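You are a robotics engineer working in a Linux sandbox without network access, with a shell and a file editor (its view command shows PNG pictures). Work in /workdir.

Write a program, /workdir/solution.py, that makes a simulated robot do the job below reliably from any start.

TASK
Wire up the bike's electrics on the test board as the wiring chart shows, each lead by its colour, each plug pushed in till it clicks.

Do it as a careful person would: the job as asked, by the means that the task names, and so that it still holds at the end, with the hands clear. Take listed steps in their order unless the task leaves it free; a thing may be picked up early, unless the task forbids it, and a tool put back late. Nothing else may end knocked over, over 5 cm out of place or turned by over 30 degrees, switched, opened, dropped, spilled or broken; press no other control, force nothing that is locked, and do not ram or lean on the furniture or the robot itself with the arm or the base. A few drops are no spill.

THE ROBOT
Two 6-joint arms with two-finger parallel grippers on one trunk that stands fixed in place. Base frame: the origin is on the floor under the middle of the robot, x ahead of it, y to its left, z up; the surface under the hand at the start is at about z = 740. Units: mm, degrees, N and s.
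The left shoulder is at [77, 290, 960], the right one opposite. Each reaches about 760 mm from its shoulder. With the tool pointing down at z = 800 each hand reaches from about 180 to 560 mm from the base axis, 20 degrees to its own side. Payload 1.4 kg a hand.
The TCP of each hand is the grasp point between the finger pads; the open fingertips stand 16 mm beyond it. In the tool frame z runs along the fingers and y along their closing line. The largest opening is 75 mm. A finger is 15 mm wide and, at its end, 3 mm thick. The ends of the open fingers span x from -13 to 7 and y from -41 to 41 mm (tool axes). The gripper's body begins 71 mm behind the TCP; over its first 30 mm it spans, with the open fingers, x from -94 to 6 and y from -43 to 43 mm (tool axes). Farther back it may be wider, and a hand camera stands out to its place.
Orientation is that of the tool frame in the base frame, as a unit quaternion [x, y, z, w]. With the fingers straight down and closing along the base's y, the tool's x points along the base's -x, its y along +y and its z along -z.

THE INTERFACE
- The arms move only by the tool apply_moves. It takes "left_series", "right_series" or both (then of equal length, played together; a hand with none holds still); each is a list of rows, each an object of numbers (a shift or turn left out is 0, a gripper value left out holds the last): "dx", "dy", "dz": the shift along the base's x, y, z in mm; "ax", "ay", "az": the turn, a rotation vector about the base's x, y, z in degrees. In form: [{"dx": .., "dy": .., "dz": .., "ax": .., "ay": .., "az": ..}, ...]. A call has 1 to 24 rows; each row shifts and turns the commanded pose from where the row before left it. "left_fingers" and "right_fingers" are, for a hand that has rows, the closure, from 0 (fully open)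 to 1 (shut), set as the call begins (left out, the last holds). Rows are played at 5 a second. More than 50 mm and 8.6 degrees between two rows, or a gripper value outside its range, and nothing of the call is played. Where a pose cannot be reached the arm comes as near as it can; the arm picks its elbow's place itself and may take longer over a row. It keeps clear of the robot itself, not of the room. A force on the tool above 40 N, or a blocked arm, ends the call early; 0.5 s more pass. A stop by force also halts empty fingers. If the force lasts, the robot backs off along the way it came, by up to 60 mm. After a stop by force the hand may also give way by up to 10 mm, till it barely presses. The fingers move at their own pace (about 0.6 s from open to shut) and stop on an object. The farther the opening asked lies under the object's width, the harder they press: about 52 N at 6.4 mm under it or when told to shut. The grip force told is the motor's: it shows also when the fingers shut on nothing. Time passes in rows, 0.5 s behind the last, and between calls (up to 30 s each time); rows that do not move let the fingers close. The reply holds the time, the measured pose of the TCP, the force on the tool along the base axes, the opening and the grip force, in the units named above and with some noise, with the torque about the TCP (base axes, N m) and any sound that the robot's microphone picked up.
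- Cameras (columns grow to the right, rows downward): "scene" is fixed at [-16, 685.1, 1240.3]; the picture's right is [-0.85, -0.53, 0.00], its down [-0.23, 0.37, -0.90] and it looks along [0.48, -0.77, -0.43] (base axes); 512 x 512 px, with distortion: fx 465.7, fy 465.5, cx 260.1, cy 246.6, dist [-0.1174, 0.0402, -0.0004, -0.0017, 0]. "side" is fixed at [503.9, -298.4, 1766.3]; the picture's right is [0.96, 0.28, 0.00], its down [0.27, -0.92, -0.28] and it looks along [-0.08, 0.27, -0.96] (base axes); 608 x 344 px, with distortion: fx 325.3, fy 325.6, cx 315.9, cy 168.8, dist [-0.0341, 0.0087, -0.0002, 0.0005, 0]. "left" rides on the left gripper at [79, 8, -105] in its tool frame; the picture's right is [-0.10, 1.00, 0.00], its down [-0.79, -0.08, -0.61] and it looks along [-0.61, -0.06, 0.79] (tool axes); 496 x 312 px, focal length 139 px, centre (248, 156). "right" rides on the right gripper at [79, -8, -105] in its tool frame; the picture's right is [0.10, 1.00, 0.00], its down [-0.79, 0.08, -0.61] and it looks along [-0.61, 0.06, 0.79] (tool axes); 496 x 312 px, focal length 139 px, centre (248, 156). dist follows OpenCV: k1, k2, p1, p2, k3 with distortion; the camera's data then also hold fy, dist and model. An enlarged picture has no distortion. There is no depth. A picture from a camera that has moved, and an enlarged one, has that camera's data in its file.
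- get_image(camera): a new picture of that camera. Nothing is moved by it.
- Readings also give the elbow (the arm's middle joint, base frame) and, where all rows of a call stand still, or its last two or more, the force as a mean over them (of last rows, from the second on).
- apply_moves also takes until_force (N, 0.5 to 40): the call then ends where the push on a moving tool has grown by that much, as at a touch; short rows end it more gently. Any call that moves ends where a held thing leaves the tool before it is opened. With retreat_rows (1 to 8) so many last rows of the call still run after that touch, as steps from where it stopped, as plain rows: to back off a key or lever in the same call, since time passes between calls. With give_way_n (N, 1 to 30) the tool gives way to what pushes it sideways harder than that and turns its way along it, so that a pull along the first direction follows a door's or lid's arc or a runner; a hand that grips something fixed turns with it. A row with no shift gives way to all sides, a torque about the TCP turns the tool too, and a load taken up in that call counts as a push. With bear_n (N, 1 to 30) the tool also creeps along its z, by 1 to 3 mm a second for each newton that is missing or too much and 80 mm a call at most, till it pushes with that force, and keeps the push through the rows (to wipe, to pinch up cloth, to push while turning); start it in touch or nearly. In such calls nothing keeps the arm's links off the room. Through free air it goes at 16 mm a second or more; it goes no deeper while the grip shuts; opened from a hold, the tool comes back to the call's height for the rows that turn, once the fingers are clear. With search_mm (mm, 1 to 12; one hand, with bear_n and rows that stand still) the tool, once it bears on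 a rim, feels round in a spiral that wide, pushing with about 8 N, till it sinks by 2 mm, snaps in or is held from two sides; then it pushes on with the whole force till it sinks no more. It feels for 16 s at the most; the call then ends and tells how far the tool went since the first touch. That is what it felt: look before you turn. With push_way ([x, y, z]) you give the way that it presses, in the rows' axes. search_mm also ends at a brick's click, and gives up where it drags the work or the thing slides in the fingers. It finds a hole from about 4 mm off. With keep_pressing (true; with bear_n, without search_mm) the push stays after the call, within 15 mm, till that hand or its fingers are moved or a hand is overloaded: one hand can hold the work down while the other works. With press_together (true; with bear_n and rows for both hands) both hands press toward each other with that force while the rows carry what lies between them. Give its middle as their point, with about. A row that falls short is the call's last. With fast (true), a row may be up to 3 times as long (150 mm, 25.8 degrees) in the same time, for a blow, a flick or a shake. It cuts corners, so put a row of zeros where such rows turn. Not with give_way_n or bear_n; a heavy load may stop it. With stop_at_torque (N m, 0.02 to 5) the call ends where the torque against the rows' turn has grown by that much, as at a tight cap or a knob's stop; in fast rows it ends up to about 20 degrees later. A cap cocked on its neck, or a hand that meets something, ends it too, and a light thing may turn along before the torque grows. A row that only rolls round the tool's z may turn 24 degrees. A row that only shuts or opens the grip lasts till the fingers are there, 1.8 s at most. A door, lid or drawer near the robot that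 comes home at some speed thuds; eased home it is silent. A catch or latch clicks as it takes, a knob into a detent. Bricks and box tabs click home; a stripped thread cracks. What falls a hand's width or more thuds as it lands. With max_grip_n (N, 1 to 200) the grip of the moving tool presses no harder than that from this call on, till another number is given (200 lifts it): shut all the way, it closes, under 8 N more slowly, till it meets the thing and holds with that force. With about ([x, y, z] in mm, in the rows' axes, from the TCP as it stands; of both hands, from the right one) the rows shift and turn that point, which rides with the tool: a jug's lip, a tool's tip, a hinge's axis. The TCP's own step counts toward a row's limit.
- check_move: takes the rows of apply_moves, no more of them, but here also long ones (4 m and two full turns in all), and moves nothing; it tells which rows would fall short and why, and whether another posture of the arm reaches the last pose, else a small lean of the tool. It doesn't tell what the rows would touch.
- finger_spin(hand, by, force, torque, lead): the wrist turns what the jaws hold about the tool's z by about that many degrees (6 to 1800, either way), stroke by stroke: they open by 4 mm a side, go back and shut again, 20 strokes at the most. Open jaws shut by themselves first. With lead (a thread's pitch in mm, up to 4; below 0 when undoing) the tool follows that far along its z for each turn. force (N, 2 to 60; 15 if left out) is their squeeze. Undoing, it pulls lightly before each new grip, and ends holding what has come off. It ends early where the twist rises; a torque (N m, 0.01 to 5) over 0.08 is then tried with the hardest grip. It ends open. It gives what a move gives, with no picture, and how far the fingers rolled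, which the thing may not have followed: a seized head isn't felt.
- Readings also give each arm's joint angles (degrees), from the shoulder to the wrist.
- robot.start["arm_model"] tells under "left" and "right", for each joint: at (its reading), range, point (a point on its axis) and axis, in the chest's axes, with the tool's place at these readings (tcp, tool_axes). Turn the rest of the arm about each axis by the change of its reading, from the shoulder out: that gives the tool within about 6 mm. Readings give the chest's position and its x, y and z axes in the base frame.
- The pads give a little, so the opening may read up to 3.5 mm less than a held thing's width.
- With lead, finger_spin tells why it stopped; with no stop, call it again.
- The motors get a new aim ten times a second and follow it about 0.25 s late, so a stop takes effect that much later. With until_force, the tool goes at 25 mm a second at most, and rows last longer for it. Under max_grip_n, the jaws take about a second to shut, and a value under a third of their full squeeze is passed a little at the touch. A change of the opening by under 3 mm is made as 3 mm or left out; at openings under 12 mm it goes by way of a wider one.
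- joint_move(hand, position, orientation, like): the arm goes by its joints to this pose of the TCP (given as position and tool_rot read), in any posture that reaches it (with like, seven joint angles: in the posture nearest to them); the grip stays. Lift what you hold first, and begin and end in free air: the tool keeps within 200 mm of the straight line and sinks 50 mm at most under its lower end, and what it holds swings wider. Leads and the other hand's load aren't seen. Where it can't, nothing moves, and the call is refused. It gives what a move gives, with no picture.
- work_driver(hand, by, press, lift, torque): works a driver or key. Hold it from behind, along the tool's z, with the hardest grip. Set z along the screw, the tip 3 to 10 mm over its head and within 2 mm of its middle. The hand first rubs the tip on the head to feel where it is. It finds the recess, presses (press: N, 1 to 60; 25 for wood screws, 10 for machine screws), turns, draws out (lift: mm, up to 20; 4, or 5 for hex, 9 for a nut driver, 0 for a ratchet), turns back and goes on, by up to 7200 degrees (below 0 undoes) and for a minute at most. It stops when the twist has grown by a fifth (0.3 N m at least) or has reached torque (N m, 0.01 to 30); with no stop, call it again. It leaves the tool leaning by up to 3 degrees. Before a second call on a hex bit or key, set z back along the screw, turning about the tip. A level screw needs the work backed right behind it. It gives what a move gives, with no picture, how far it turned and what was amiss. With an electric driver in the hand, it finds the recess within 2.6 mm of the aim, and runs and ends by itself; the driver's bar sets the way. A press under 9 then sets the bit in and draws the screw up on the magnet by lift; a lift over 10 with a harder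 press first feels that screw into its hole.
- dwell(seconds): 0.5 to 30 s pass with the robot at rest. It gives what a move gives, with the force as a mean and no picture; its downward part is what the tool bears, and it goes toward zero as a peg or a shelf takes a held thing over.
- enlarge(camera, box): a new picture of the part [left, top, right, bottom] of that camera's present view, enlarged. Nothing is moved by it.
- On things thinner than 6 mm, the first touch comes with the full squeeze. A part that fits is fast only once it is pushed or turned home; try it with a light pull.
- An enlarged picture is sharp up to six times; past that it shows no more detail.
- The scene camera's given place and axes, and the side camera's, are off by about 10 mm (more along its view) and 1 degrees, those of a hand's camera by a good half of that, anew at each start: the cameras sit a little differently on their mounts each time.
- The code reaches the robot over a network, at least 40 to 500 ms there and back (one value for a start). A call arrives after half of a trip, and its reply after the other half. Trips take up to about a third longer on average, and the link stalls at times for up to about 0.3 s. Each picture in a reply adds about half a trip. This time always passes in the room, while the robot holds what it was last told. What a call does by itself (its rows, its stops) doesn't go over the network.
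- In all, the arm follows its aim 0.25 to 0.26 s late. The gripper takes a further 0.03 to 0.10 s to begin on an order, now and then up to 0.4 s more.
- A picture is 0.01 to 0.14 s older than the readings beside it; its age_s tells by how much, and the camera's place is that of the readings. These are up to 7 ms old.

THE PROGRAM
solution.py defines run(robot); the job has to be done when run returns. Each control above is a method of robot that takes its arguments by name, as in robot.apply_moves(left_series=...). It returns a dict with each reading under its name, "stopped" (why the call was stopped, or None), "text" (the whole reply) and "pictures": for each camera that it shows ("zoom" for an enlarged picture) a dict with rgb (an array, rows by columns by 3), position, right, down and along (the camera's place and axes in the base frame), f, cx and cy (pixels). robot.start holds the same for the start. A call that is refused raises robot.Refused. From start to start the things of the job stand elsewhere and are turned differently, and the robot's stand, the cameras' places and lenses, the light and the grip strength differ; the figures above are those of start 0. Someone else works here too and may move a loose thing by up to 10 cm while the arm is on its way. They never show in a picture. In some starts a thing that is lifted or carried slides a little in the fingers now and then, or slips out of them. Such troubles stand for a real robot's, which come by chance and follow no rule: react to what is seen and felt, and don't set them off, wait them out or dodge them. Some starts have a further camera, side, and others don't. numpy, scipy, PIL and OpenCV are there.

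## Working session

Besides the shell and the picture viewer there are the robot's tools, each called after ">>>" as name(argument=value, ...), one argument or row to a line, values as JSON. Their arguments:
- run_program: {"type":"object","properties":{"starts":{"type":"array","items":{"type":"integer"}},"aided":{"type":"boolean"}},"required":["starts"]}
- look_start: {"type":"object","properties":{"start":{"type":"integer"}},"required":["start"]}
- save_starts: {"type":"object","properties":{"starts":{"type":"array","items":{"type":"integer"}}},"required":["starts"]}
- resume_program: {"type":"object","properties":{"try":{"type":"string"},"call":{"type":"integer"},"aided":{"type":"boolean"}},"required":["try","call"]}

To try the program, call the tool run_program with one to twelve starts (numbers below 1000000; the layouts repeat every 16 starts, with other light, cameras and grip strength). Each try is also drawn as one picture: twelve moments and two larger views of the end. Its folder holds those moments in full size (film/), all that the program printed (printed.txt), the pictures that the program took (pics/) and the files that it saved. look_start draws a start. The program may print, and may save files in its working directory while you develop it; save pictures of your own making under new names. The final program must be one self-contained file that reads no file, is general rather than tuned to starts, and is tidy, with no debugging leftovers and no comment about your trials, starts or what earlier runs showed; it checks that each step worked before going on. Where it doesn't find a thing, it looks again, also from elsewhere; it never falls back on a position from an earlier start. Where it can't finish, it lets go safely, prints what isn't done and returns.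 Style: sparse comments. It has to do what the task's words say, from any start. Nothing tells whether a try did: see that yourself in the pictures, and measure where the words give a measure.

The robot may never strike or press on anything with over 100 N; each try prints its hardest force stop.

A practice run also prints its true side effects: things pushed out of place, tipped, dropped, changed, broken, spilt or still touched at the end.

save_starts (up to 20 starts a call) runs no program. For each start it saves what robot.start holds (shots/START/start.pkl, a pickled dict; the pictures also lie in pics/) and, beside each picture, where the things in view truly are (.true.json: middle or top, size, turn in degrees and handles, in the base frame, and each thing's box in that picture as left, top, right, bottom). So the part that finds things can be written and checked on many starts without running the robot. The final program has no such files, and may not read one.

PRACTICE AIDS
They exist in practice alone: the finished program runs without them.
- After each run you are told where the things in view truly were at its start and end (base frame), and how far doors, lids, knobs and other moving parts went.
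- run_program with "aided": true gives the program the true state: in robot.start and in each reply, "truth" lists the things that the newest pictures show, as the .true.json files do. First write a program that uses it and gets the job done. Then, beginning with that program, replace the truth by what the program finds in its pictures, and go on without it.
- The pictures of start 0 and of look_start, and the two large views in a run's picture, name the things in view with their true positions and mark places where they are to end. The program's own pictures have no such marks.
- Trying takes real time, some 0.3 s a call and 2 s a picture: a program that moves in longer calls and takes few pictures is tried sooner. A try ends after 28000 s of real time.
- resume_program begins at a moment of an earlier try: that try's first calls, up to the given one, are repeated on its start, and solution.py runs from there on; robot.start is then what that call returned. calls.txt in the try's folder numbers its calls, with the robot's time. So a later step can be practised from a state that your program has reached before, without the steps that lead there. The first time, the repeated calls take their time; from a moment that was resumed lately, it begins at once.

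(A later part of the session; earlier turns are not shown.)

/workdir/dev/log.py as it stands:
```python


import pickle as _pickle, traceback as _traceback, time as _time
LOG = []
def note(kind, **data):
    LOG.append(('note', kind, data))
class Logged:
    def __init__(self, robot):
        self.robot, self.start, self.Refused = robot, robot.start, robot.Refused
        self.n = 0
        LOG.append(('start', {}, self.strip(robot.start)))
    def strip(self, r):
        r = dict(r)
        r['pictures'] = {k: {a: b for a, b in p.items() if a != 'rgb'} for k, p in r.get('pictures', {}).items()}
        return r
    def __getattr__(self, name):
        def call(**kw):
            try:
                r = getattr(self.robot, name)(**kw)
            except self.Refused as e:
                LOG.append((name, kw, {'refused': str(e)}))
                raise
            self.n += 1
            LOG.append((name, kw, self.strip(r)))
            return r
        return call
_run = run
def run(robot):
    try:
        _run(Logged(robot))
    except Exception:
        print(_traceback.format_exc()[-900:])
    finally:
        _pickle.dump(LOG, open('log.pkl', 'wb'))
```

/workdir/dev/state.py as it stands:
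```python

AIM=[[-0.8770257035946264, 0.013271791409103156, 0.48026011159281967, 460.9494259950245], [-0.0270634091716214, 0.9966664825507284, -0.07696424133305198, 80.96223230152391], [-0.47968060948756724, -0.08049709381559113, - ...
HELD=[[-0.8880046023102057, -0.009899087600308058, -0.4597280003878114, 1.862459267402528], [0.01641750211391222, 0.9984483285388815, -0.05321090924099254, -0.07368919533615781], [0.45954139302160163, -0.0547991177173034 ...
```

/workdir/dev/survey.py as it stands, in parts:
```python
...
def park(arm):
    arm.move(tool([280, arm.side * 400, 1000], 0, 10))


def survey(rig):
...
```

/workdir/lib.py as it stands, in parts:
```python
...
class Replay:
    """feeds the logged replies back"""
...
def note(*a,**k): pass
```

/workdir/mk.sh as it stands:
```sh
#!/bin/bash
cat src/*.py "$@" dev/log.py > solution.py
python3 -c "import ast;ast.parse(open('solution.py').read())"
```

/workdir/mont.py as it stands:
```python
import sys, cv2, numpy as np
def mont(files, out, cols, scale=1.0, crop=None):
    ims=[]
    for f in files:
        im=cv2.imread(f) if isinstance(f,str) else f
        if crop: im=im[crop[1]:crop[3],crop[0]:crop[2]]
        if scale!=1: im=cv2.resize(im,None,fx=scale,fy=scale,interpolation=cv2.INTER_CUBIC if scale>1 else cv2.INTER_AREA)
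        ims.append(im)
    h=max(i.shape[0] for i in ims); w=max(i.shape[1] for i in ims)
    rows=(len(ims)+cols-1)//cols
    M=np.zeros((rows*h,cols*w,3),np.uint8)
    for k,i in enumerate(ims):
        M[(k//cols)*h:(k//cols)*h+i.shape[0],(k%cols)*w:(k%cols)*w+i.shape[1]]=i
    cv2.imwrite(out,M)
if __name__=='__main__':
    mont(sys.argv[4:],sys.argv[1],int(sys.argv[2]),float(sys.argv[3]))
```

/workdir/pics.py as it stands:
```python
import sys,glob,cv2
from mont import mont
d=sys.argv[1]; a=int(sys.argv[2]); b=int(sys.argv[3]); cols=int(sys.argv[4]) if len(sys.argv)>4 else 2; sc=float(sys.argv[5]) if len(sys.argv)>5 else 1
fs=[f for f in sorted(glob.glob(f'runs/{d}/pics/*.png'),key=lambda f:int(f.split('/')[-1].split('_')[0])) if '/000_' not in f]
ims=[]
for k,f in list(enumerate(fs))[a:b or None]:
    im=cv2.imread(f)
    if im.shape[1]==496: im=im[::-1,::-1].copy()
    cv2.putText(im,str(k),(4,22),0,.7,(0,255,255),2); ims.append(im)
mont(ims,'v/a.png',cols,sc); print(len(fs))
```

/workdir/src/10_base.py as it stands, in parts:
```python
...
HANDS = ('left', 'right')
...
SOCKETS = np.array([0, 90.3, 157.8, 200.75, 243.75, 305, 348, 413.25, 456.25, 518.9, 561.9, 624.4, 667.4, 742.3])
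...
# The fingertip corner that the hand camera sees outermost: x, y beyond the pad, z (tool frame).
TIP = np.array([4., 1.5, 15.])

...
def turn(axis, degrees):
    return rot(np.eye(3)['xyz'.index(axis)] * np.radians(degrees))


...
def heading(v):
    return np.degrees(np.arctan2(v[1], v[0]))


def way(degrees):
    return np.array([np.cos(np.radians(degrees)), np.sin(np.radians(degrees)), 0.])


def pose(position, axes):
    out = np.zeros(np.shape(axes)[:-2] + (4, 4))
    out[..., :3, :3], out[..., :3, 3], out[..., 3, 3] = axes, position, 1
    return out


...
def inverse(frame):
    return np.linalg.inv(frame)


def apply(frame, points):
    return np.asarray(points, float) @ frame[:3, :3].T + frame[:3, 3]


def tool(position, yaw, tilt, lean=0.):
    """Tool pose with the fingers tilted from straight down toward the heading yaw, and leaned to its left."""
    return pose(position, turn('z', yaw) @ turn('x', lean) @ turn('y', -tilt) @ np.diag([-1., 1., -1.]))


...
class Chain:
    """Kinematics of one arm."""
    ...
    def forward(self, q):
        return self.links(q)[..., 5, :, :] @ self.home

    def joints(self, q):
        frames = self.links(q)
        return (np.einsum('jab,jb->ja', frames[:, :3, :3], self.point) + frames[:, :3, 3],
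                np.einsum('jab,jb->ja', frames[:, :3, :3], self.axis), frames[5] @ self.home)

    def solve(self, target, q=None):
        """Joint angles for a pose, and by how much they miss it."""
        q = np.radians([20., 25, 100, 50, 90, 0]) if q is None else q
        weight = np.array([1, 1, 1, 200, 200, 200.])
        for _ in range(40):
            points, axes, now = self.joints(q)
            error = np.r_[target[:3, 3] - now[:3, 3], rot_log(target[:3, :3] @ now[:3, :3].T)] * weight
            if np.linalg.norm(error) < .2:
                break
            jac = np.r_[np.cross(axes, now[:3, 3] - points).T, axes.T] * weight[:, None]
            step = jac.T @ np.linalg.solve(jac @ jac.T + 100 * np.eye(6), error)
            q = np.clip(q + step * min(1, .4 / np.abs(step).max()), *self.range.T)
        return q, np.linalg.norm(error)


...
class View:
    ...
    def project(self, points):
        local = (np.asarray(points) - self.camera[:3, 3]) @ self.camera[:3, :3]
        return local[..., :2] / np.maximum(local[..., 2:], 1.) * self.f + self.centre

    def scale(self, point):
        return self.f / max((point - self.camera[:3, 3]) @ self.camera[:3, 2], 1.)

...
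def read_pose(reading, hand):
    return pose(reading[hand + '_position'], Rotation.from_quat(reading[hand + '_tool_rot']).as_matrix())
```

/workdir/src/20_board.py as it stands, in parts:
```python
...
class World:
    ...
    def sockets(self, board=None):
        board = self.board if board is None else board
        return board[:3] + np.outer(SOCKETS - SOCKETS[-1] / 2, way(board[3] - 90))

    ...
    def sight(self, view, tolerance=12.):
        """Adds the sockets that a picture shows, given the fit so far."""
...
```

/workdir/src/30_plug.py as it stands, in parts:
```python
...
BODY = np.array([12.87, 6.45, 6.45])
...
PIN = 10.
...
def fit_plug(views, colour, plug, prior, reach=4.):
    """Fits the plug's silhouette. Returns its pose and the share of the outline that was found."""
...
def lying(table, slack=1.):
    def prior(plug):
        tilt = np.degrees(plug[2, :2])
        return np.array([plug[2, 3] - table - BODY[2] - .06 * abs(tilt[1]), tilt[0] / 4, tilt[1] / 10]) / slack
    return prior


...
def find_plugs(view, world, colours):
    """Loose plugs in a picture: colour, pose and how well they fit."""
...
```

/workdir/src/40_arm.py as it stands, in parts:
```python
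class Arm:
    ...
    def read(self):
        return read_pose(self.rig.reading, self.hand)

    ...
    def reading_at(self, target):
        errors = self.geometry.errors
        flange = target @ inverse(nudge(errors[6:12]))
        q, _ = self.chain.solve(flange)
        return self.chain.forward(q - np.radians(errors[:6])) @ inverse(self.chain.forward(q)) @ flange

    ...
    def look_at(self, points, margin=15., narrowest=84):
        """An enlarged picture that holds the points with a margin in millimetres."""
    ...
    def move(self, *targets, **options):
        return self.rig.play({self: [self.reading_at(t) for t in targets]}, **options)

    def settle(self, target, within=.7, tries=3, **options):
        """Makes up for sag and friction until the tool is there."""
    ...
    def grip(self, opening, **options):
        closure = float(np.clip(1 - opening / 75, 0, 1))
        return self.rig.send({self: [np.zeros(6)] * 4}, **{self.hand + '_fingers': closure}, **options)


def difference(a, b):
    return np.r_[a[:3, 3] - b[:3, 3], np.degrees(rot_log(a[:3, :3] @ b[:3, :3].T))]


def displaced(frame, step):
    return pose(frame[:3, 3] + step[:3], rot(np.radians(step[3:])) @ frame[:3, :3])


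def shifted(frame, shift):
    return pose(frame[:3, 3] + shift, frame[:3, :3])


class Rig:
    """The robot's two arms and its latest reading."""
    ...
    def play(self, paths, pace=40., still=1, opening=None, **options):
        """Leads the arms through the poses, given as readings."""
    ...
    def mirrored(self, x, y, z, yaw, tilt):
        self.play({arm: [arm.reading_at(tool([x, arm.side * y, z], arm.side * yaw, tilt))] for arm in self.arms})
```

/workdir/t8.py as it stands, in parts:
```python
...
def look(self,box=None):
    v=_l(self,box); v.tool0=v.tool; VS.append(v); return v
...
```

View /workdir/v/a.png

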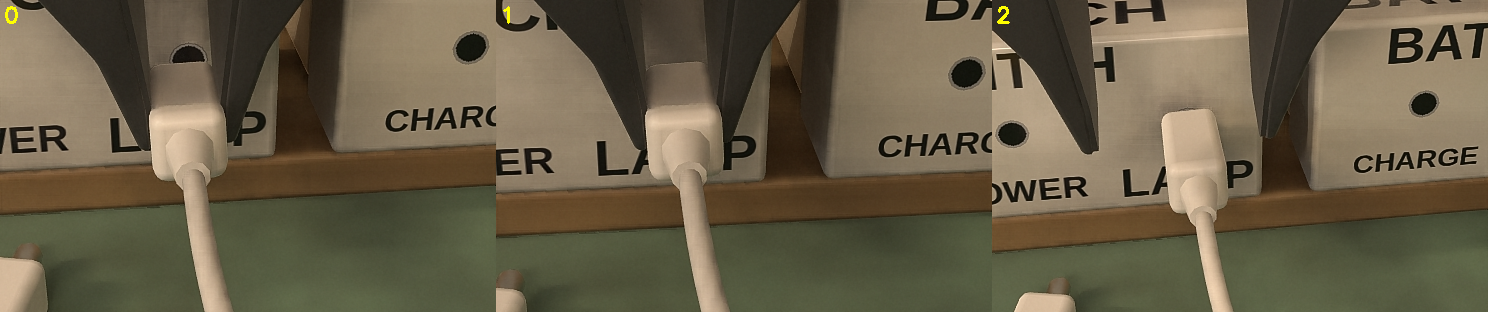

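```bash
cd /workdir && cat > t11.py <<'E'
from lib import *
import matplotlib
E
python3 t11.py 2>&1 | tail -1; cat > t11.py <<'E'
from lib import *
for s in range(0,16):
    L=pickle.load(open(f'surv/{s}.pkl','rb')); st=L[0][2]; out=[]
    for h in HANDS:
        C=Chain(st,h); prev=None; rows=[]; last=None
        for k,c,r in L[1:]:
            if k!='move': continue
            aim=pose(*c[h])
            if last is not None and np.allclose(aim,last): continue
            q=np.radians(r[h+'_joint angles'])[Chain.JOINTS]; rd=read_pose(r,h)
            qa,_=C.solve(aim,q); qr,_=C.solve(rd,q)
            if last is not None:
                d=difference(last,aim); qb,_=C.solve(displaced(aim,d*.15),q)
                rows.append(np.r_[np.degrees(qa-qr),np.degrees(qa-qb)])
            last=aim
        rows=np.array(rows); res=[]
        for j in range(6):
            m=np.abs(rows[:,6+j])>.5; A=np.c_[np.sign(rows[m,6+j]),np.ones(m.sum())]
            x=np.linalg.lstsq(A,rows[m,j],rcond=None)[0]; res.append((*x,np.std(A@x-rows[m,j])))
        out.append(np.array(res).T)
    if s<8: print(s,'lag',out[0][0],out[1][0],'bias',out[0][1][1:4],out[1][1][1:4],'sd',out[0][2])
R=Replay('runs/009_start0'); exec(open('dev/state.py').read()); aim=np.array(AIM); C=Chain(R.start,'left')
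for n,(nm,kw,r) in enumerate(R.calls):
    if 'left_series' in kw:
        for row in kw['left_series']: aim=displaced(aim,np.array([row[k] for k in('dx','dy','dz','ax','ay','az')]))
        q=np.radians(r['left_joint angles'])[Chain.JOINTS]; rd=read_pose(r,'left')
        qa,_=C.solve(aim,q); qr,_=C.solve(rd,q)
        P,A,now=C.joints(q); J=np.r_[np.cross(A,now[:3,3]-P).T/1000,A.T]
        tau=-J.T@np.r_[r['left_force'],r['left_wrist_torque']]
        print(n+1,np.degrees(qa-qr),tau,difference(aim,rd).round(1),len(kw['left_series']))
        if r['stopped']: aim=rd
E
python3 t11.py
```

```text
ModuleNotFoundError: No module named 'matplotlib'
0 lag [-0.03  0.27  0.29  0.18  0.28  0.31] [ 0.3   0.36  0.24 -0.02  0.39  0.37] bias [ 0.03 -0.02  0.1 ] [-0.12 -0.01  0.43] sd [0.13 0.2  0.37 0.34 0.23 0.2 ]
1 lag [0.24 0.41 0.21 0.2  0.25 0.43] [0.25 0.47 0.37 0.34 0.29 0.26] bias [ 0.04 -0.28  0.16] [ 0.13 -0.17 -0.17] sd [0.19 0.3  0.44 0.32 0.14 0.23]
2 lag [ 0.21  0.18  0.7   0.38  0.2  -0.02] [ 0.52  0.39  0.03 -0.11  0.14  0.44] bias [ 0.29 -0.11  0.06] [-0.12 -0.28  0.49] sd [0.33 0.21 0.52 0.42 0.18 0.14]
3 lag [0.24 0.45 0.4  0.34 0.39 0.48] [0.06 0.33 0.36 0.24 0.3  0.21] bias [-0.25  0.12 -0.12] [-0.06 -0.06  0.16] sd [0.1  0.21 0.27 0.18 0.17 0.1 ]
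4 lag [0.17 0.61 0.57 0.58 0.34 0.08] [0.16 0.25 0.37 0.42 0.36 0.36] bias [-0.29  0.18 -0.24] [ 0.3  -0.18 -0.12] sd [0.28 0.34 0.52 0.29 0.19 0.29]
5 lag [-0.01  0.34  0.47  0.54  0.26  0.26] [ 0.33  0.42  0.32  0.42 -0.04  0.34] bias [-0.04 -0.02 -0.13] [-0.11 -0.09 -0.  ] sd [0.17 0.29 0.32 0.25 0.18 0.18]
6 lag [0.23 0.1  0.23 0.28 0.21 0.46] [0.26 0.44 0.56 0.59 0.36 0.3 ] bias [ 0.07  0.15 -0.24] [-0.03 -0.03 -0.07] sd [0.15 0.05 0.32 0.36 0.18 0.18]
7 lag [0.2  0.31 0.32 0.29 0.4  0.22] [0.07 0.29 0.17 0.24 0.35 0.24] bias [-0.02  0.08  0.09] [ 0.15 -0.14 -0.08] sd [0.1  0.24 0.19 0.12 0.11 0.09]
1 [-0.08 -0.3   0.07  0.07 -0.05  0.04] [-0.22 -0.23 -0.04  0.05  0.07 -0.02] [ 0.3  0.3  1.8 -0.1 -0.1  0.1] 3
2 [-0.11 -0.47 -0.05  0.06 -0.14  0.12] [-0.08 -0.66 -0.46 -0.1   0.03 -0.03] [ 1.5 -0.4  3.7 -0.4 -0.3  0.2] 2
3 [-0.15 -0.53  0.14 -0.11 -0.23  0.21] [-0.22 -0.03  0.7   0.53  0.1  -0.03] [ 1.2 -0.2  3.5 -0.5 -0.3  0.2] 2
4 [-0.14 -0.04 -0.31  0.01  0.01 -0.05] [-0.11 -0.44 -0.64 -0.35  0.   -0.01] [ 2.4 -0.   1.8 -0.1 -0.3  0.1] 3
5 [-0.22  0.4  -0.36  0.1  -0.14 -0.05] [-0.   -0.36 -1.04 -0.63 -0.03  0.05] [ 1.4  0.8 -1.4 -0.   0.2  0.1] 3
6 [-0.21  0.12 -0.21 -0.38  0.06 -0.02] [ 0.11 -0.43 -1.04 -0.62 -0.08  0.04] [ 3.1  0.4  0.6 -0.2 -0.4  0.2] 3
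7 [-0.1  -0.2  -0.43 -0.83 -0.02  0.02] [-0.3  -0.36 -0.36 -0.2   0.11 -0.06] [ 6.3 -2.6  4.7 -0.7 -1.3  0.1] 3
9 [-0.26 -0.68 -0.06 -3.08  1.31  0.05] [-0.24 -0.53 -0.67 -0.35  0.14  0.02] [15.6 -1.8 10.3 -0.9 -3.9  0.9] 5
10 [-0.72 -0.88 -1.03 -4.95  2.5   0.01] [-1.27 -0.78 -1.   -0.56  0.5  -0.08] [31.2 -1.8 20.5 -1.4 -7.1  2. ] 6
11 [-1.22 -0.92 -1.72 -6.91  3.87 -0.08] [-1.66 -1.62 -2.58 -1.48  0.61 -0.01] [ 45.    0.4  29.2  -1.6 -10.    3.2] 6
12 [-1.71 -1.23 -2.36 -9.3   5.02 -0.19] [-2.3  -2.74 -4.06 -2.27  0.92  0.03] [ 60.    1.8  41.   -2.2 -13.3   4.4] 6
13 [ -2.15  -1.57  -2.84 -12.07   6.48  -0.21] [-2.36 -3.84 -6.07 -3.47  0.89  0.08] [ 75.1   3.7  53.6  -2.7 -17.1   5.8] 6
14 [ -2.59  -1.75  -3.75 -14.3    7.92  -0.22] [-3.64 -3.48 -5.92 -3.41  1.35  0.  ] [ 89.7   6.   67.   -3.2 -20.5   7.2] 6
15 [ -3.2   -2.28  -4.11 -17.71  10.35  -0.35] [ 0.28 -1.4  -1.4  -0.66 -0.07  0.09] [107.7  11.5  82.7  -3.3 -25.2   9.3] 6
16 [ -3.37  -3.06  -4.23 -19.57  11.89  -0.63] [-0.69 -0.83 -0.67 -0.26  0.24  0.01] [115.8  14.7  97.2  -3.4 -28.1  10.6] 23
18 [-1.33 -1.12 -1.72 -8.04  4.35 -0.43] [-2.16 -1.18 -2.43 -1.49  0.95 -0.1 ] [ 50.2   1.1  33.3  -1.6 -11.4   3.4] 10
19 [-0.18  0.34 -0.16 -0.61 -0.38 -0.13] [-0.58  0.41  0.47  0.24  0.24 -0.13] [ 2.4 -0.8 -1.1 -0.4 -0.2 -0.1] 10
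20 [ 0.15  0.67  0.79  2.68 -2.22 -0.04] [-0.12  1.36  1.87  0.97 -0.   -0.07] [-19.6   2.2 -12.3   0.3   4.6  -1.1] 6
21 [ 0.22  0.67 -0.06  2.22 -1.85  0.06] [-0.08  0.85  0.96  0.53 -0.03 -0.07] [-12.8  -1.1  -7.5  -0.1   3.3  -0.9] 4
22 [ 0.21 -0.22  0.05  1.36 -1.58  0.34] [ 0.19 -0.44 -0.95 -0.54 -0.11  0.12] [-7.7 -3.  -0.4 -0.8  1.8 -0.6] 3
```

```bash
cd /workdir && cat > dev/e4.py <<'E'


def run(robot):
    rig = Rig(robot)
    rng = np.random.default_rng(1)
    LAG = np.radians([.25, .4, .4, .4, .3, .3])
    rig.mirrored(400, 150, 870, 0, 35)
    base = {a: a.aim for a in rig.arms}
    for mode in ('ff1', 'ff3', 'plain'):
        for k in range(16):
            target = {a: shifted(base[a], rng.uniform(-4, 4, 3)) for a in rig.arms}
            extra = {a: np.zeros(6) for a in rig.arms}
            for it in range(4):
                paths = {}
                for a in rig.arms:
                    q, _ = a.chain.solve(a.read, a.q)
                    goal, _ = a.chain.solve(target[a], q)
                    e = goal - q
                    if mode == 'plain':
                        paths[a] = [target[a] if it == 0 else displaced(a.aim, difference(target[a], a.read))]
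                        continue
                    if it:
                        extra[a] = np.where(e * extra[a] >= 0, extra[a], 0) + np.where(e * was[a] > 0, e, 0) if False else extra[a]
                    paths[a] = [a.chain.forward(goal + LAG * np.clip(e / np.radians(.08), -1, 1))]
                rig.play(paths, pace=1.5 if mode == 'ff3' else 40)
                for a in rig.arms:
                    note('servo', mode=mode, it=it, hand=a.hand, aim=a.aim, read=a.read, target=target[a], q=a.q)
E
sed -i 's/np.linalg.norm(error) < .2:/np.linalg.norm(error) < .05:/' src/10_base.py; ./mk.sh dev/e4.py
```

```text
(no output)
```

>>> run_program(
  starts=[2,4],
)

```text
start 2: the program ran to its end; ended at 253 s after 193 calls; force stops 0; side effects: none; picture: runs/010_start2/film.png
truly, at the start (base frame, mm): white lead middle [311.0, 81.0, 742.0]; white plug middle [419.0, 113.0, 746.0], turned -86.0 degrees; white plug middle [423.0, 65.0, 746.0], turned -86.0 degrees; purple lead middle [275.0, -198.0, 742.0]; purple plug middle [387.0, -187.0, 746.0], turned -97.0 degrees; purple plug middle [382.0, -235.0, 746.0], turned -97.0 degrees; orange lead middle [320.0, 379.0, 742.0]; orange plug middle [430.0, 407.0, 746.0], turned -88.0 degrees; orange plug middle [432.0, 359.0, 746.0], turned -88.0 degrees; red lead middle [335.0, -38.0, 743.0]; red plug middle [448.0, -53.0, 746.0], turned -104.0 degrees; red plug middle [431.0, -97.0, 746.0], turned -110.0 degrees; yellow lead middle [336.0, 229.0, 742.0]; yellow plug middle [437.0, 279.0, 746.0], turned -76.0 degrees; yellow plug middle [449.0, 232.0, 746.0], turned -76.0 degrees; blue lead middle [304.0, -280.0, 742.0]
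truly, at the end (base frame, mm): white lead middle [311.0, 81.0, 742.0]; white plug middle [419.0, 113.0, 746.0], turned -86.0 degrees; white plug middle [423.0, 65.0, 746.0], turned -86.0 degrees; purple lead middle [275.0, -198.0, 742.0]; purple plug middle [387.0, -187.0, 746.0], turned -97.0 degrees; purple plug middle [382.0, -235.0, 746.0], turned -97.0 degrees; orange lead middle [320.0, 379.0, 742.0]; orange plug middle [430.0, 407.0, 746.0], turned -88.0 degrees; orange plug middle [432.0, 359.0, 746.0], turned -88.0 degrees; red lead middle [335.0, -38.0, 743.0]; red plug middle [448.0, -53.0, 746.0], turned -104.0 degrees; red plug middle [431.0, -97.0, 746.0], turned -110.0 degrees; yellow lead middle [336.0, 229.0, 742.0]; yellow plug middle [437.0, 279.0, 746.0], turned -76.0 degrees; yellow plug middle [449.0, 232.0, 746.0], turned -76.0 degrees; blue lead middle [304.0, -280.0, 742.0]

start 4: the program ran to its end; ended at 282 s after 193 calls; force stops 0; side effects: none; picture: runs/010_start4/film.png
truly, at the start (base frame, mm): white lead middle [296.0, -27.0, 742.0]; white plug middle [402.0, 15.0, 746.0], turned -81.0 degrees; white plug middle [409.0, -32.0, 746.0], turned -81.0 degrees; purple lead middle [257.0, -362.0, 742.0]; purple plug middle [368.0, -340.0, 746.0], turned -91.0 degrees; purple plug middle [367.0, -388.0, 746.0], turned -91.0 degrees; orange lead middle [265.0, 209.0, 742.0]; orange plug middle [377.0, 221.0, 746.0], turned -96.0 degrees; orange plug middle [372.0, 173.0, 746.0], turned -96.0 degrees; red lead middle [316.0, -214.0, 742.0]; red plug middle [429.0, -217.0, 746.0], turned -103.0 degrees; red plug middle [418.0, -263.0, 746.0], turned -103.0 degrees; yellow lead middle [280.0, 129.0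, 742.0]; yellow plug middle [393.0, 128.0, 746.0], turned -103.0 degrees; yellow plug middle [382.0, 81.0, 746.0], turned -103.0 degrees; blue lead middle [312.0, -480.0, 742.0]
truly, at the end (base frame, mm): white lead middle [296.0, -27.0, 742.0]; white plug middle [402.0, 15.0, 746.0], turned -81.0 degrees; white plug middle [409.0, -32.0, 746.0], turned -81.0 degrees; purple lead middle [257.0, -362.0, 742.0]; purple plug middle [368.0, -340.0, 746.0], turned -91.0 degrees; purple plug middle [367.0, -388.0, 746.0], turned -91.0 degrees; orange lead middle [265.0, 209.0, 742.0]; orange plug middle [377.0, 221.0, 746.0], turned -96.0 degrees; orange plug middle [372.0, 173.0, 746.0], turned -96.0 degrees; red lead middle [316.0, -214.0, 742.0]; red plug middle [429.0, -217.0, 746.0], turned -103.0 degrees; red plug middle [418.0, -263.0, 746.0], turned -103.0 degrees; yellow lead middle [280.0, 129.0, 742.0]; yellow plug middle [393.0, 128.0, 746.0], turned -103.0 degrees; yellow plug middle [382.0, 81.0, 746.0], turned -103.0 degrees; blue lead middle [312.0, -480.0, 742.0]
```

```bash
cd /workdir && cat > t12.py <<'E'
from lib import *
for s in (2,4):
    R=Replay(f'runs/010_start{s}')
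    N=[e[2] for e in R.log if e[0]=='note']
    for h in HANDS:
        C=Chain(R.start,h)
        for mode in('ff1','ff3','plain'):
            E=np.array([np.linalg.norm(difference(n['read'],n['target'])[:3]) for n in N if n['hand']==h and n['mode']==mode]).reshape(-1,4)
            print(s,h,mode,'median',np.median(E,0),'max',E.max(0))
        rows=[]; prev=None
        for n in N:
            if n['hand']!=h: continue
            q=np.degrees(C.solve(n['read'],n['q'])[0]); qa=np.degrees(C.solve(n['aim'],n['q'])[0])
            if prev is not None: rows.append(np.r_[q-prev,qa-q,qa-prev])
            prev=q
        rows=np.array(rows)
        for j in range(6):
            mv,lag,pull=rows[:,j],rows[:,6+j],rows[:,12+j]
            f=lambda x: np.percentile(x,[10,50,90]) if len(x) else None
            print('  j',j,'fwd',f(lag[mv>.08]),'back',f(lag[mv<-.08]),'stuck',np.percentile(lag[np.abs(mv)<.04],[1,99]))
E
python3 t12.py
```

```text
2 left ff1 median [1.54 1.57 1.36 1.7 ] max [3.41 2.37 3.12 2.32]
2 left ff3 median [1.82 1.65 1.74 1.56] max [4.55 5.27 3.37 2.88]
2 left plain median [2.05 1.24 1.05 1.06] max [4.   2.45 2.57 2.36]
  j 0 fwd [-0.22  0.01  0.18] back [-0.44 -0.22 -0.08] stuck [-0.52  0.1 ]
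  j 1 fwd [0.01 0.21 0.37] back [-0.49 -0.32 -0.07] stuck [-0.68  0.48]
  j 2 fwd [-0.22  0.04  0.41] back [-0.53 -0.27  0.04] stuck [-0.58  0.54]
  j 3 fwd [-0.03  0.28  0.59] back [-0.26  0.05  0.39] stuck [-0.45  0.7 ]
  j 4 fwd [-0.38 -0.01  0.29] back [-0.56 -0.3  -0.08] stuck [-0.67  0.4 ]
  j 5 fwd [-0.19  0.05  0.27] back [-0.45 -0.26  0.01] stuck [-0.53  0.26]
2 right ff1 median [2.17 1.27 1.46 1.16] max [4.48 2.57 3.76 3.1 ]
2 right ff3 median [2.47 1.72 1.56 1.87] max [5.18 4.22 5.57 3.86]
2 right plain median [2.84 1.86 1.48 1.19] max [4.78 3.16 4.45 2.22]
  j 0 fwd [-0.38 -0.02  0.23] back [-0.56 -0.3  -0.02] stuck [-0.65  0.23]
  j 1 fwd [0.04 0.4  0.74] back [-0.55 -0.22  0.18] stuck [-0.73  0.81]
  j 2 fwd [-0.8  -0.17  0.38] back [-0.91 -0.5  -0.09] stuck [-1.33  0.27]
  j 3 fwd [-0.02  0.35  0.66] back [-0.33 -0.01  0.4 ] stuck [-0.49  0.83]
  j 4 fwd [-0.28  0.02  0.34] back [-0.59 -0.29  0.06] stuck [-0.66  0.42]
  j 5 fwd [-0.32  0.06  0.35] back [-0.53 -0.28 -0.01] stuck [-0.59  0.34]
4 left ff1 median [1.55 1.09 1.24 0.9 ] max [4.   2.17 4.37 2.43]
4 left ff3 median [2.33 1.92 1.32 1.43] max [3.74 3.1  3.77 2.99]
4 left plain median [3.41 1.23 0.93 0.98] max [5.95 2.59 2.53 1.61]
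  j 0 fwd [0.02 0.16 0.36] back [-0.23 -0.07  0.17] stuck [-0.09  0.59]
  j 1 fwd [0.14 0.37 0.56] back [-0.49 -0.24  0.12] stuck [-0.31  0.66]
  j 2 fwd [-0.28  0.13  0.4 ] back [-0.65 -0.29  0.02] stuck [-0.65  0.2 ]
  j 3 fwd [-0.47  0.07  0.39] back [-0.63 -0.32  0.04] stuck [-0.81  0.56]
  j 4 fwd [0.07 0.29 0.53] back [-0.16  0.05  0.32] stuck [-0.33  0.69]
  j 5 fwd [0.04 0.23 0.46] back [-0.27 -0.05  0.15] stuck [-0.31  0.67]
4 right ff1 median [2.07 0.96 1.49 1.48] max [3.96 2.4  3.42 4.34]
4 right ff3 median [1.79 1.2  1.33 1.18] max [3.93 3.54 4.   4.45]
4 right plain median [1.98 1.03 0.77 0.8 ] max [4.3  2.8  2.44 2.12]
  j 0 fwd [-0.25  0.06  0.2 ] back [-0.4  -0.22 -0.05] stuck [-0.69  0.36]
  j 1 fwd [-0.08  0.09  0.32] back [-0.61 -0.42 -0.24] stuck [-0.7   0.27]
  j 2 fwd [-0.07  0.17  0.48] back [-0.48 -0.16  0.08] stuck [-0.45  0.63]
  j 3 fwd [-0.22  0.2   0.48] back [-0.43 -0.15  0.12] stuck [-0.64  0.62]
  j 4 fwd [-0.45 -0.06  0.24] back [-0.59 -0.27 -0.03] stuck [-0.78  0.25]
  j 5 fwd [-0.17  0.04  0.27] back [-0.4  -0.19  0.03] stuck [-0.51  0.29]
```

```bash
cd /workdir && sed -i 's/^TIP = np.array(\[4., 1.5, 15.\])/TIP = np.array([5.5, 1.5, 14.7])/' src/10_base.py && cat > dev/e5.py <<'E'


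TOE = np.array([5.6, 0, 15.6])
STIFFNESS = np.array([80, 80, 80, 15, 10, 10.])
def pressing(arm, target, point, force):
    wanted = arm.reading_at(target)
    q, _ = arm.chain.solve(wanted, arm.q)
    points, axes, now = arm.chain.joints(q)
    torque = np.cross(axes, apply(now, point) - points) @ force / 1000
    return arm.chain.forward(q + torque / STIFFNESS) @ inverse(now) @ wanted

def locate(view, world, index):
    world.sight(view, 8)
    if view in world.views:
        world.views.remove(view)
    ids = list(view.holes)
    S = world.sockets()
    w = np.array([1 / (.3 + abs(SOCKETS[i] - SOCKETS[index]) / 100) for i in ids])[:, None] / view.scale(S[index])
    f = lambda d: np.r_[((view.project(S[ids] + d) - np.array([view.holes[i] for i in ids])) * w).ravel(), d / 2.5]
    return S[index] + least_squares(f, np.zeros(3)).x, ids

def extra(r):
    return [l for l in r['text'].split('\n') if not l.startswith(('left', 'right', 'chest', 't:', 'truth'))]

def tr(r, colour):
    return [(t['centre'], t['tilt'], t['yaw']) for t in r.get('truth', []) if t['name'] == colour + ' plug' and t['centre'][2] > 755]

def run(robot):
    rig = Rig(robot)
    L = rig.left
    world = survey(rig)
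    park(rig.right)
    print(world.board.round(1), L.geometry.errors.round(1))
    for socket in (4, 0):
        L.move(tool([400, 150, 950], 0, 0), opening=75)
        view = L.look([100, 0, 396, 186])
        plugs = find_plugs(view, world, ['white'])
        plug = max([p for c, p, s in plugs if s > .5 and p[0, 3] < world.board[0] - 25], key=lambda p: -p[1, 3])
        def grasp(plug, height):
            t = tool([0, 0, 0], heading(plug[:3, 0]), 35)
            return shifted(t, np.r_[apply(plug, [-8.5, 0, 0])[:2], world.table + height] - t[:3, :3] @ TOE)
        L.move(grasp(plug, 40), opening=28, still=2)
        view2 = L.look_at(plug[:3, 3], 30)
        plug, share = fit_plug([view2], 'white', plug, lying(world.table))
        L.move(grasp(plug, 16), pace=15)
        L.settle(grasp(plug, 16), within=1)
        for k in range(3):
            rig.play({L: [shifted(L.aim, [0, 0, -7])]}, pace=4)
        touch = apply(L.tool, TOE)[2] - world.table
        L.grip(0)
        print('touch', round(touch, 1), difference(L.tool, grasp(plug, 0)).round(1), L.opening)
        lie = shifted(plug, [0, 0, apply(L.tool, TOE)[2] + BODY[2] - plug[2, 3]])
        held = inverse(L.tool) @ lie
        held[1, 3] = 0
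        held[:3, :3] = turn('y', np.degrees(np.arctan2(-held[2, 0], held[0, 0]))) @ np.diag([1., 1, 1])
        def before(hole, gap):
            return pose(hole - (BODY[0] + PIN + gap) * way(world.facing), turn('z', world.facing)) @ inverse(held)
        hole = world.sockets()[socket]
        L.move(shifted(L.tool, [-10, 0, 40]), before(hole, 18), pace=20)
        view = L.look_at([apply(L.tool, held[:3, 3]), hole], 55)
        guess = L.tool @ held
        fitted, share = fit_plug([view], 'white', guess, lambda p: difference(p, guess) / [3, .7, .6, 1.5, 3, 1.5])
        held = inverse(L.tool) @ fitted
        hole, ids = locate(view, world, socket)
        print('held', difference(fitted, guess).round(1), round(share, 2), 'hole', (hole - world.sockets()[socket]).round(1), ids)
        def off():
            return difference(L.tool @ held, before(hole, 0) @ held).round(1)
        L.move(before(hole, 12), pace=10)
        L.settle(before(hole, 12), within=1)
        for gap in (8, 4, 1, -2, -5):
            rig.play({L: [displaced(L.aim, difference(before(hole, gap), L.tool) * (1 if gap > -3 else np.array([1, 0, 0, 0, 0, 0])))]})
            print(gap, off())
        pin = apply(held, [20, 0, 0])
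        for f in (3, 6, 9, 12, 15, 18, 20):
            depth = off()[0]
            r = rig.play({L: [pressing(L, before(hole, -depth), pin, f * way(world.facing))]}, pace=8, still=2)
            print('F', f, off(), r.get('left_mean force'), extra(r))
            if 'click' in r['text'] or r['stopped']:
                break
        print(tr(robot.enlarge(camera='left', box=[200, 110, 284, 163]), 'white'))
        for f in (0, -4):
            r = rig.play({L: [pressing(L, before(hole, -off()[0]), pin, f * way(world.facing))]}, pace=12, still=2)
            print('F', f, off(), r.get('left_mean force'), extra(r))
        rig.play({L: [L.read]})
        L.grip(28)
        L.move(shifted(L.tool, [-10, 0, 45]))
        print(tr(robot.enlarge(camera='left', box=[180, 90, 320, 178]), 'white'))
    L.move(tool([400, 200, 950], 0, 0), opening=75)
    L.look([100, 0, 396, 186])
E
./mk.sh dev/survey.py dev/e5.py
```

```text
(no output)
```

>>> run_program(
  starts=[2,4],
  aided=true,
)

```text
start 2: the program ran to its end; ended at 122 s after 101 calls; force stops 0; side effects: none; picture: runs/011_start2/film.png
truly, at the start (base frame, mm): white lead middle [311.0, 81.0, 742.0]; white plug middle [419.0, 113.0, 746.0], turned -86.0 degrees; white plug middle [423.0, 65.0, 746.0], turned -86.0 degrees; purple lead middle [275.0, -198.0, 742.0]; purple plug middle [387.0, -187.0, 746.0], turned -97.0 degrees; purple plug middle [382.0, -235.0, 746.0], turned -97.0 degrees; orange lead middle [320.0, 379.0, 742.0]; orange plug middle [430.0, 407.0, 746.0], turned -88.0 degrees; orange plug middle [432.0, 359.0, 746.0], turned -88.0 degrees; red lead middle [335.0, -38.0, 743.0]; red plug middle [448.0, -53.0, 746.0], turned -104.0 degrees; red plug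 middle [431.0, -97.0, 746.0], turned -110.0 degrees; yellow lead middle [336.0, 229.0, 742.0]; yellow plug middle [437.0, 279.0, 746.0], turned -76.0 degrees; yellow plug middle [449.0, 232.0, 746.0], turned -76.0 degrees; blue lead middle [304.0, -280.0, 742.0]
truly, at the end (base frame, mm): white lead middle [375.0, 326.0, 758.0]; white plug middle [475.0, 378.0, 777.0], turned -89.0 degrees; white plug middle [422.0, 222.0, 751.0], turned -122.0 degrees; purple lead middle [275.0, -198.0, 742.0]; purple plug middle [387.0, -187.0, 746.0], turned -97.0 degrees; purple plug middle [382.0, -235.0, 746.0], turned -97.0 degrees; orange lead middle [320.0, 379.0, 742.0]; orange plug middle [430.0, 407.0, 746.0], turned -88.0 degrees; orange plug middle [432.0, 359.0, 746.0], turned -88.0 degrees; red lead middle [335.0, -38.0, 743.0]; red plug middle [448.0, -53.0, 746.0], turned -104.0 degrees; red plug middle [431.0, -97.0, 746.0], turned -110.0 degrees; yellow lead middle [334.0, 239.0, 742.0]; yellow plug middle [437.0, 279.0, 746.0], turned -77.0 degrees; yellow plug middle [448.0, 234.0, 746.0], turned -89.0 degrees; blue lead middle [304.0, -280.0, 742.0]
[495.7  -2.3 769.4  -1. ] [ 0.4  0.7  0.5 -3.8 -1.2  4.8 -1.6  0.5 -2.   0.1 -0.1 -0.2 -1.9 -0.9
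  3.7 -0.2 -0.1  0.1]
touch 3.5 [ 4.9 -3.9  3.6 -0.4 -1.2  0.1] 12.0
held [ 7.  -0.2  0.3  0.3 -1.4 -1.7] 0.44 hole [1.4 0.3 0.9] [2, 3, 4, 5, 6]
8 [-9.6 -0.1 -0.2  0.1  0.1  0.1]
4 [-4.3 -0.7 -0.7  0.1  0.1 -0.4]
1 [-0.5  0.9  0.2  0.1  0.1  0. ]
-2 [ 0.8  1.5  0.3 -0.2 -0.   0.1]
-5 [ 6.4  0.8  0.6 -0.2 -0.3  0.2]
F 3 [ 9.7 -0.4  2.6 -0.3 -0.7  0. ] [-3.85, 0.36, -1.07] []
F 6 [11.8 -0.4  2.9 -0.4 -0.5 -0.1] [-5.15, -0.45, -1.33] []
F 9 [13.1 -0.5  3.2 -0.3 -0.5  0.1] [-8.38, 0.22, -1.89] []
F 12 [14.3 -0.6  3.5 -0.4 -0.4  0.1] [-7.93, -0.95, -3.22] []
F 15 [16.1 -0.4  3.8 -0.2 -0.3  0.2] [-11.63, -0.53, -2.4] []
F 18 [17.5 -0.4  4.1 -0.3 -0.3  0.1] [-13.12, -0.81, -2.8] []
F 20 [13.9 -0.5  2.6  0.1  1.2 -0.4] [-15.95, -0.83, -2.93] ['stops so far: 1', 'stopped in row 4 (left hand): the arm was blocked; the commanded pose is now the measured one']
[([475.0, 134.0, 779.0], 88, -88.0)]
F 0 [14.1 -0.7  2.4  0.3  0.5 -0. ] [-0.87, -0.84, 5.13] ['stops so far: 1']
F -4 [12.6 -1.9  2.  -0.   0.2 -0.2] [0.47, 0.11, 3.49] ['stops so far: 1']
[([475.0, 133.0, 778.0], 90, -88.0)]
touch 4.7 [ 3.8  0.7  4.8  0.5 -0.8  0.4] 12.0
held [-1.2  0.  -0.5  0.3  1.9 -0.8] 0.41 hole [0.5 0.2 1.3] [0, 1]
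8 [-7.2  1.2 -0.3  0.1 -0.2  0.2]
4 [-3.6  0.5 -0.5 -0.2  0.1 -0.1]
1 [-1.2 -0.5 -0.2  0.2  0.2 -0.1]
-2 [-0.3 -1.2  0.3 -0.3  0.1 -0.4]
-5 [ 0.7 -1.8  0.4 -0.4  0.7 -0.4]
F 3 [ 2.2 -1.8  0.6 -0.5 -0.1  0.1] [-0.38, 0.84, 1.33] ['stops so far: 1']
F 6 [ 3.2 -1.9  1.2 -0.7 -0.1  0.2] [-5.56, -0.78, -0.66] ['stops so far: 1']
F 9 [ 4.7 -2.1  1.2 -0.6 -0.1  0. ] [-9.83, -0.9, -1.41] ['stops so far: 1']
F 12 [ 6.7 -2.2  1.6 -0.5  0.   0.1] [-13.46, -0.38, -1.59] ['stops so far: 1']
F 15 [ 8.7 -2.   2.6 -0.5  0.2  0.2] [-18.25, -0.8, -0.19] ['stops so far: 1']
F 18 [ 4.9 -2.1  0.8 -0.6  1.6  0.4] [-17.2, 0.78, -0.53] ['stops so far: 2', 'stopped in row 5 (left hand): the arm was blocked; the commanded pose is now the measured one']
[([475.0, 378.0, 778.0], 91, -88.0)]
F 0 [ 4.9 -1.3  0.4 -0.1  0.4 -0. ] [0.68, -0.14, 2.89] ['stops so far: 2']
F -4 [ 3.8 -0.3 -0.1 -0.2  0.4 -0.1] [1.03, -0.41, 4.71] ['stops so far: 2']
[([475.0, 378.0, 777.0], 93, -89.0)]

start 4: the program ran to its end; ended at 138 s after 99 calls; force stops 0; side effects: none; picture: runs/011_start4/film.png
truly, at the start (base frame, mm): white lead middle [296.0, -27.0, 742.0]; white plug middle [402.0, 15.0, 746.0], turned -81.0 degrees; white plug middle [409.0, -32.0, 746.0], turned -81.0 degrees; purple lead middle [257.0, -362.0, 742.0]; purple plug middle [368.0, -340.0, 746.0], turned -91.0 degrees; purple plug middle [367.0, -388.0, 746.0], turned -91.0 degrees; orange lead middle [265.0, 209.0, 742.0]; orange plug middle [377.0, 221.0, 746.0], turned -96.0 degrees; orange plug middle [372.0, 173.0, 746.0], turned -96.0 degrees; red lead middle [316.0, -214.0, 742.0]; red plug middle [429.0, -217.0, 746.0], turned -103.0 degrees; red plug middle [418.0, -263.0, 746.0], turned -103.0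 degrees; yellow lead middle [280.0, 129.0, 742.0]; yellow plug middle [393.0, 128.0, 746.0], turned -103.0 degrees; yellow plug middle [382.0, 81.0, 746.0], turned -103.0 degrees; blue lead middle [312.0, -480.0, 742.0]
truly, at the end (base frame, mm): white lead middle [381.0, 86.0, 753.0]; white plug middle [462.0, 227.0, 746.0], turned -42.0 degrees; white plug middle [476.0, -16.0, 779.0], turned -90.0 degrees; purple lead middle [257.0, -362.0, 742.0]; purple plug middle [368.0, -340.0, 746.0], turned -91.0 degrees; purple plug middle [367.0, -388.0, 746.0], turned -91.0 degrees; orange lead middle [265.0, 209.0, 742.0]; orange plug middle [377.0, 221.0, 746.0], turned -96.0 degrees; orange plug middle [372.0, 173.0, 746.0], turned -96.0 degrees; red lead middle [316.0, -214.0, 742.0]; red plug middle [429.0, -217.0, 746.0], turned -103.0 degrees; red plug middle [418.0, -263.0, 746.0], turned -103.0 degrees; yellow lead middle [280.0, 129.0, 742.0]; yellow plug middle [393.0, 127.0, 746.0], turned -100.0 degrees; yellow plug middle [382.0, 81.0, 746.0], turned -103.0 degrees; blue lead middle [312.0, -480.0, 742.0]
[ 483.3 -136.   774.6    1. ] [-1.   0.5  0.6  2.6 -0.3  0.2 -2.6  0.7 -2.7  0.1  0.1 -0.1  7.  -4.7
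 -1.4  0.2  0.3  0.1]
touch 4.3 [-0.   1.   4.3  0.2 -0.  -0.2] 12.0
held [ 3.1 -0.3  0.  -0.2 -1.1 -0. ] 0.68 hole [2.2 1.  1.8] [2, 3, 4, 5, 6]
8 [-10.6   0.7  -0.8   0.1   0.1   0.1]
4 [-2.  -0.9  2.2 -0.4 -0.1  0.1]
1 [-1.  -0.9  0.  -0.1  0.1 -0. ]
-2 [ 1.5  0.3  0.  -0.  -0.   0.1]
-5 [ 5.6  1.3  1.  -0.2 -0.   0.1]
F 3 [ 8.6  1.   3.6 -0.  -0.5  0.5] [-4.71, 3.24, -0.71] []
F 6 [11.3  1.7  3.7  0.3 -0.6  0.5] [-7.91, 3.38, -1.01] []
F 9 [13.4  2.4  4.2  0.8 -0.5  0.7] [-10.73, 2.87, 0.1] []
F 12 [15.1  3.8  4.5  0.9 -0.5  0.8] [-9.54, -2.47, -0.29] []
F 15 [16.7  4.5  4.9  0.9 -0.4  0.8] [-13.79, -0.23, 0.0] []
F 18 [18.   5.7  5.3  1.  -0.1  0.9] [-17.97, 2.09, -1.09] []
F 20 [19.   6.1  5.7  1.2  0.   0.8] [-19.65, 0.37, -0.69] []
[([475.0, -16.0, 779.0], 87, -90.0)]
F 0 [14.3  0.3  3.   0.7  0.8 -0.2] [-3.29, 0.62, 3.14] []
F -4 [11.  -3.5  2.5  0.1  0.5 -0.8] [4.67, -2.88, 2.02] []
[([476.0, -16.0, 779.0], 87, -90.0)]
touch 3.5 [ 1.1 -2.3  3.4 -0.4 -0.7  0.3] 12.0
held [ 3.5 -0.3  0.2  0.1 -1.1  0.2] 0.57 hole [0.2 0.7 0.5] [0, 1]
8 [-8.8  1.1 -0.2 -0.   0.1 -0. ]
4 [-3.6 -0.1 -0.3 -0.1 -0.1 -0.1]
1 [ 0.5  0.1  0.5  0.2 -0.3  0.1]
-2 [ 2.1 -0.2  0.3  0.2 -0.   0.1]
-5 [ 4.6 -0.4 -0.5  0.2 -0.   0.1]
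F 3 [ 5.3  0.3  0.2 -0.1 -0.   0.1] [-2.12, -0.58, -1.59] []
F 6 [ 6.2  0.7  1.  -0.1  0.2  0.1] [-7.08, -0.07, -1.27] []
F 9 [6.9 0.9 1.7 0.  0.2 0.2] [-8.49, 0.44, -2.45] []
F 12 [7.4 1.6 2.5 0.2 0.2 0.5] [-7.84, -0.59, -1.7] []
F 15 [8.2 1.7 3.6 0.  0.7 0.5] [-14.3, -0.51, -2.81] []
F 18 [-2.   0.6 -0.1  0.1  3.8  0.1] [-17.51, 0.62, 1.26] ['stops so far: 1', 'stopped in row 5 (left hand): the arm was blocked; the commanded pose is now the measured one']
[([468.0, 227.0, 777.0], 83, -90.0), ([476.0, -16.0, 779.0], 88, -90.0)]
F 0 [ 4.6  1.3  0.3  0.1 -1.4  0.3] [3.15, -0.63, -1.29] ['stops so far: 1']
F -4 [-9.4  2.6 -6.4  0.2  1.9  0. ] [-2.7, 0.46, 1.03] ['stops so far: 1']
[([476.0, -16.0, 779.0], 88, -90.0)]
```

```bash
cd /workdir && python3 pics.py 011_start2 -11 0 3 0.8 && cp v/a.png v/b.png && python3 pics.py 011_start4 -11 0 3 0.8
```

```text
27
27
```

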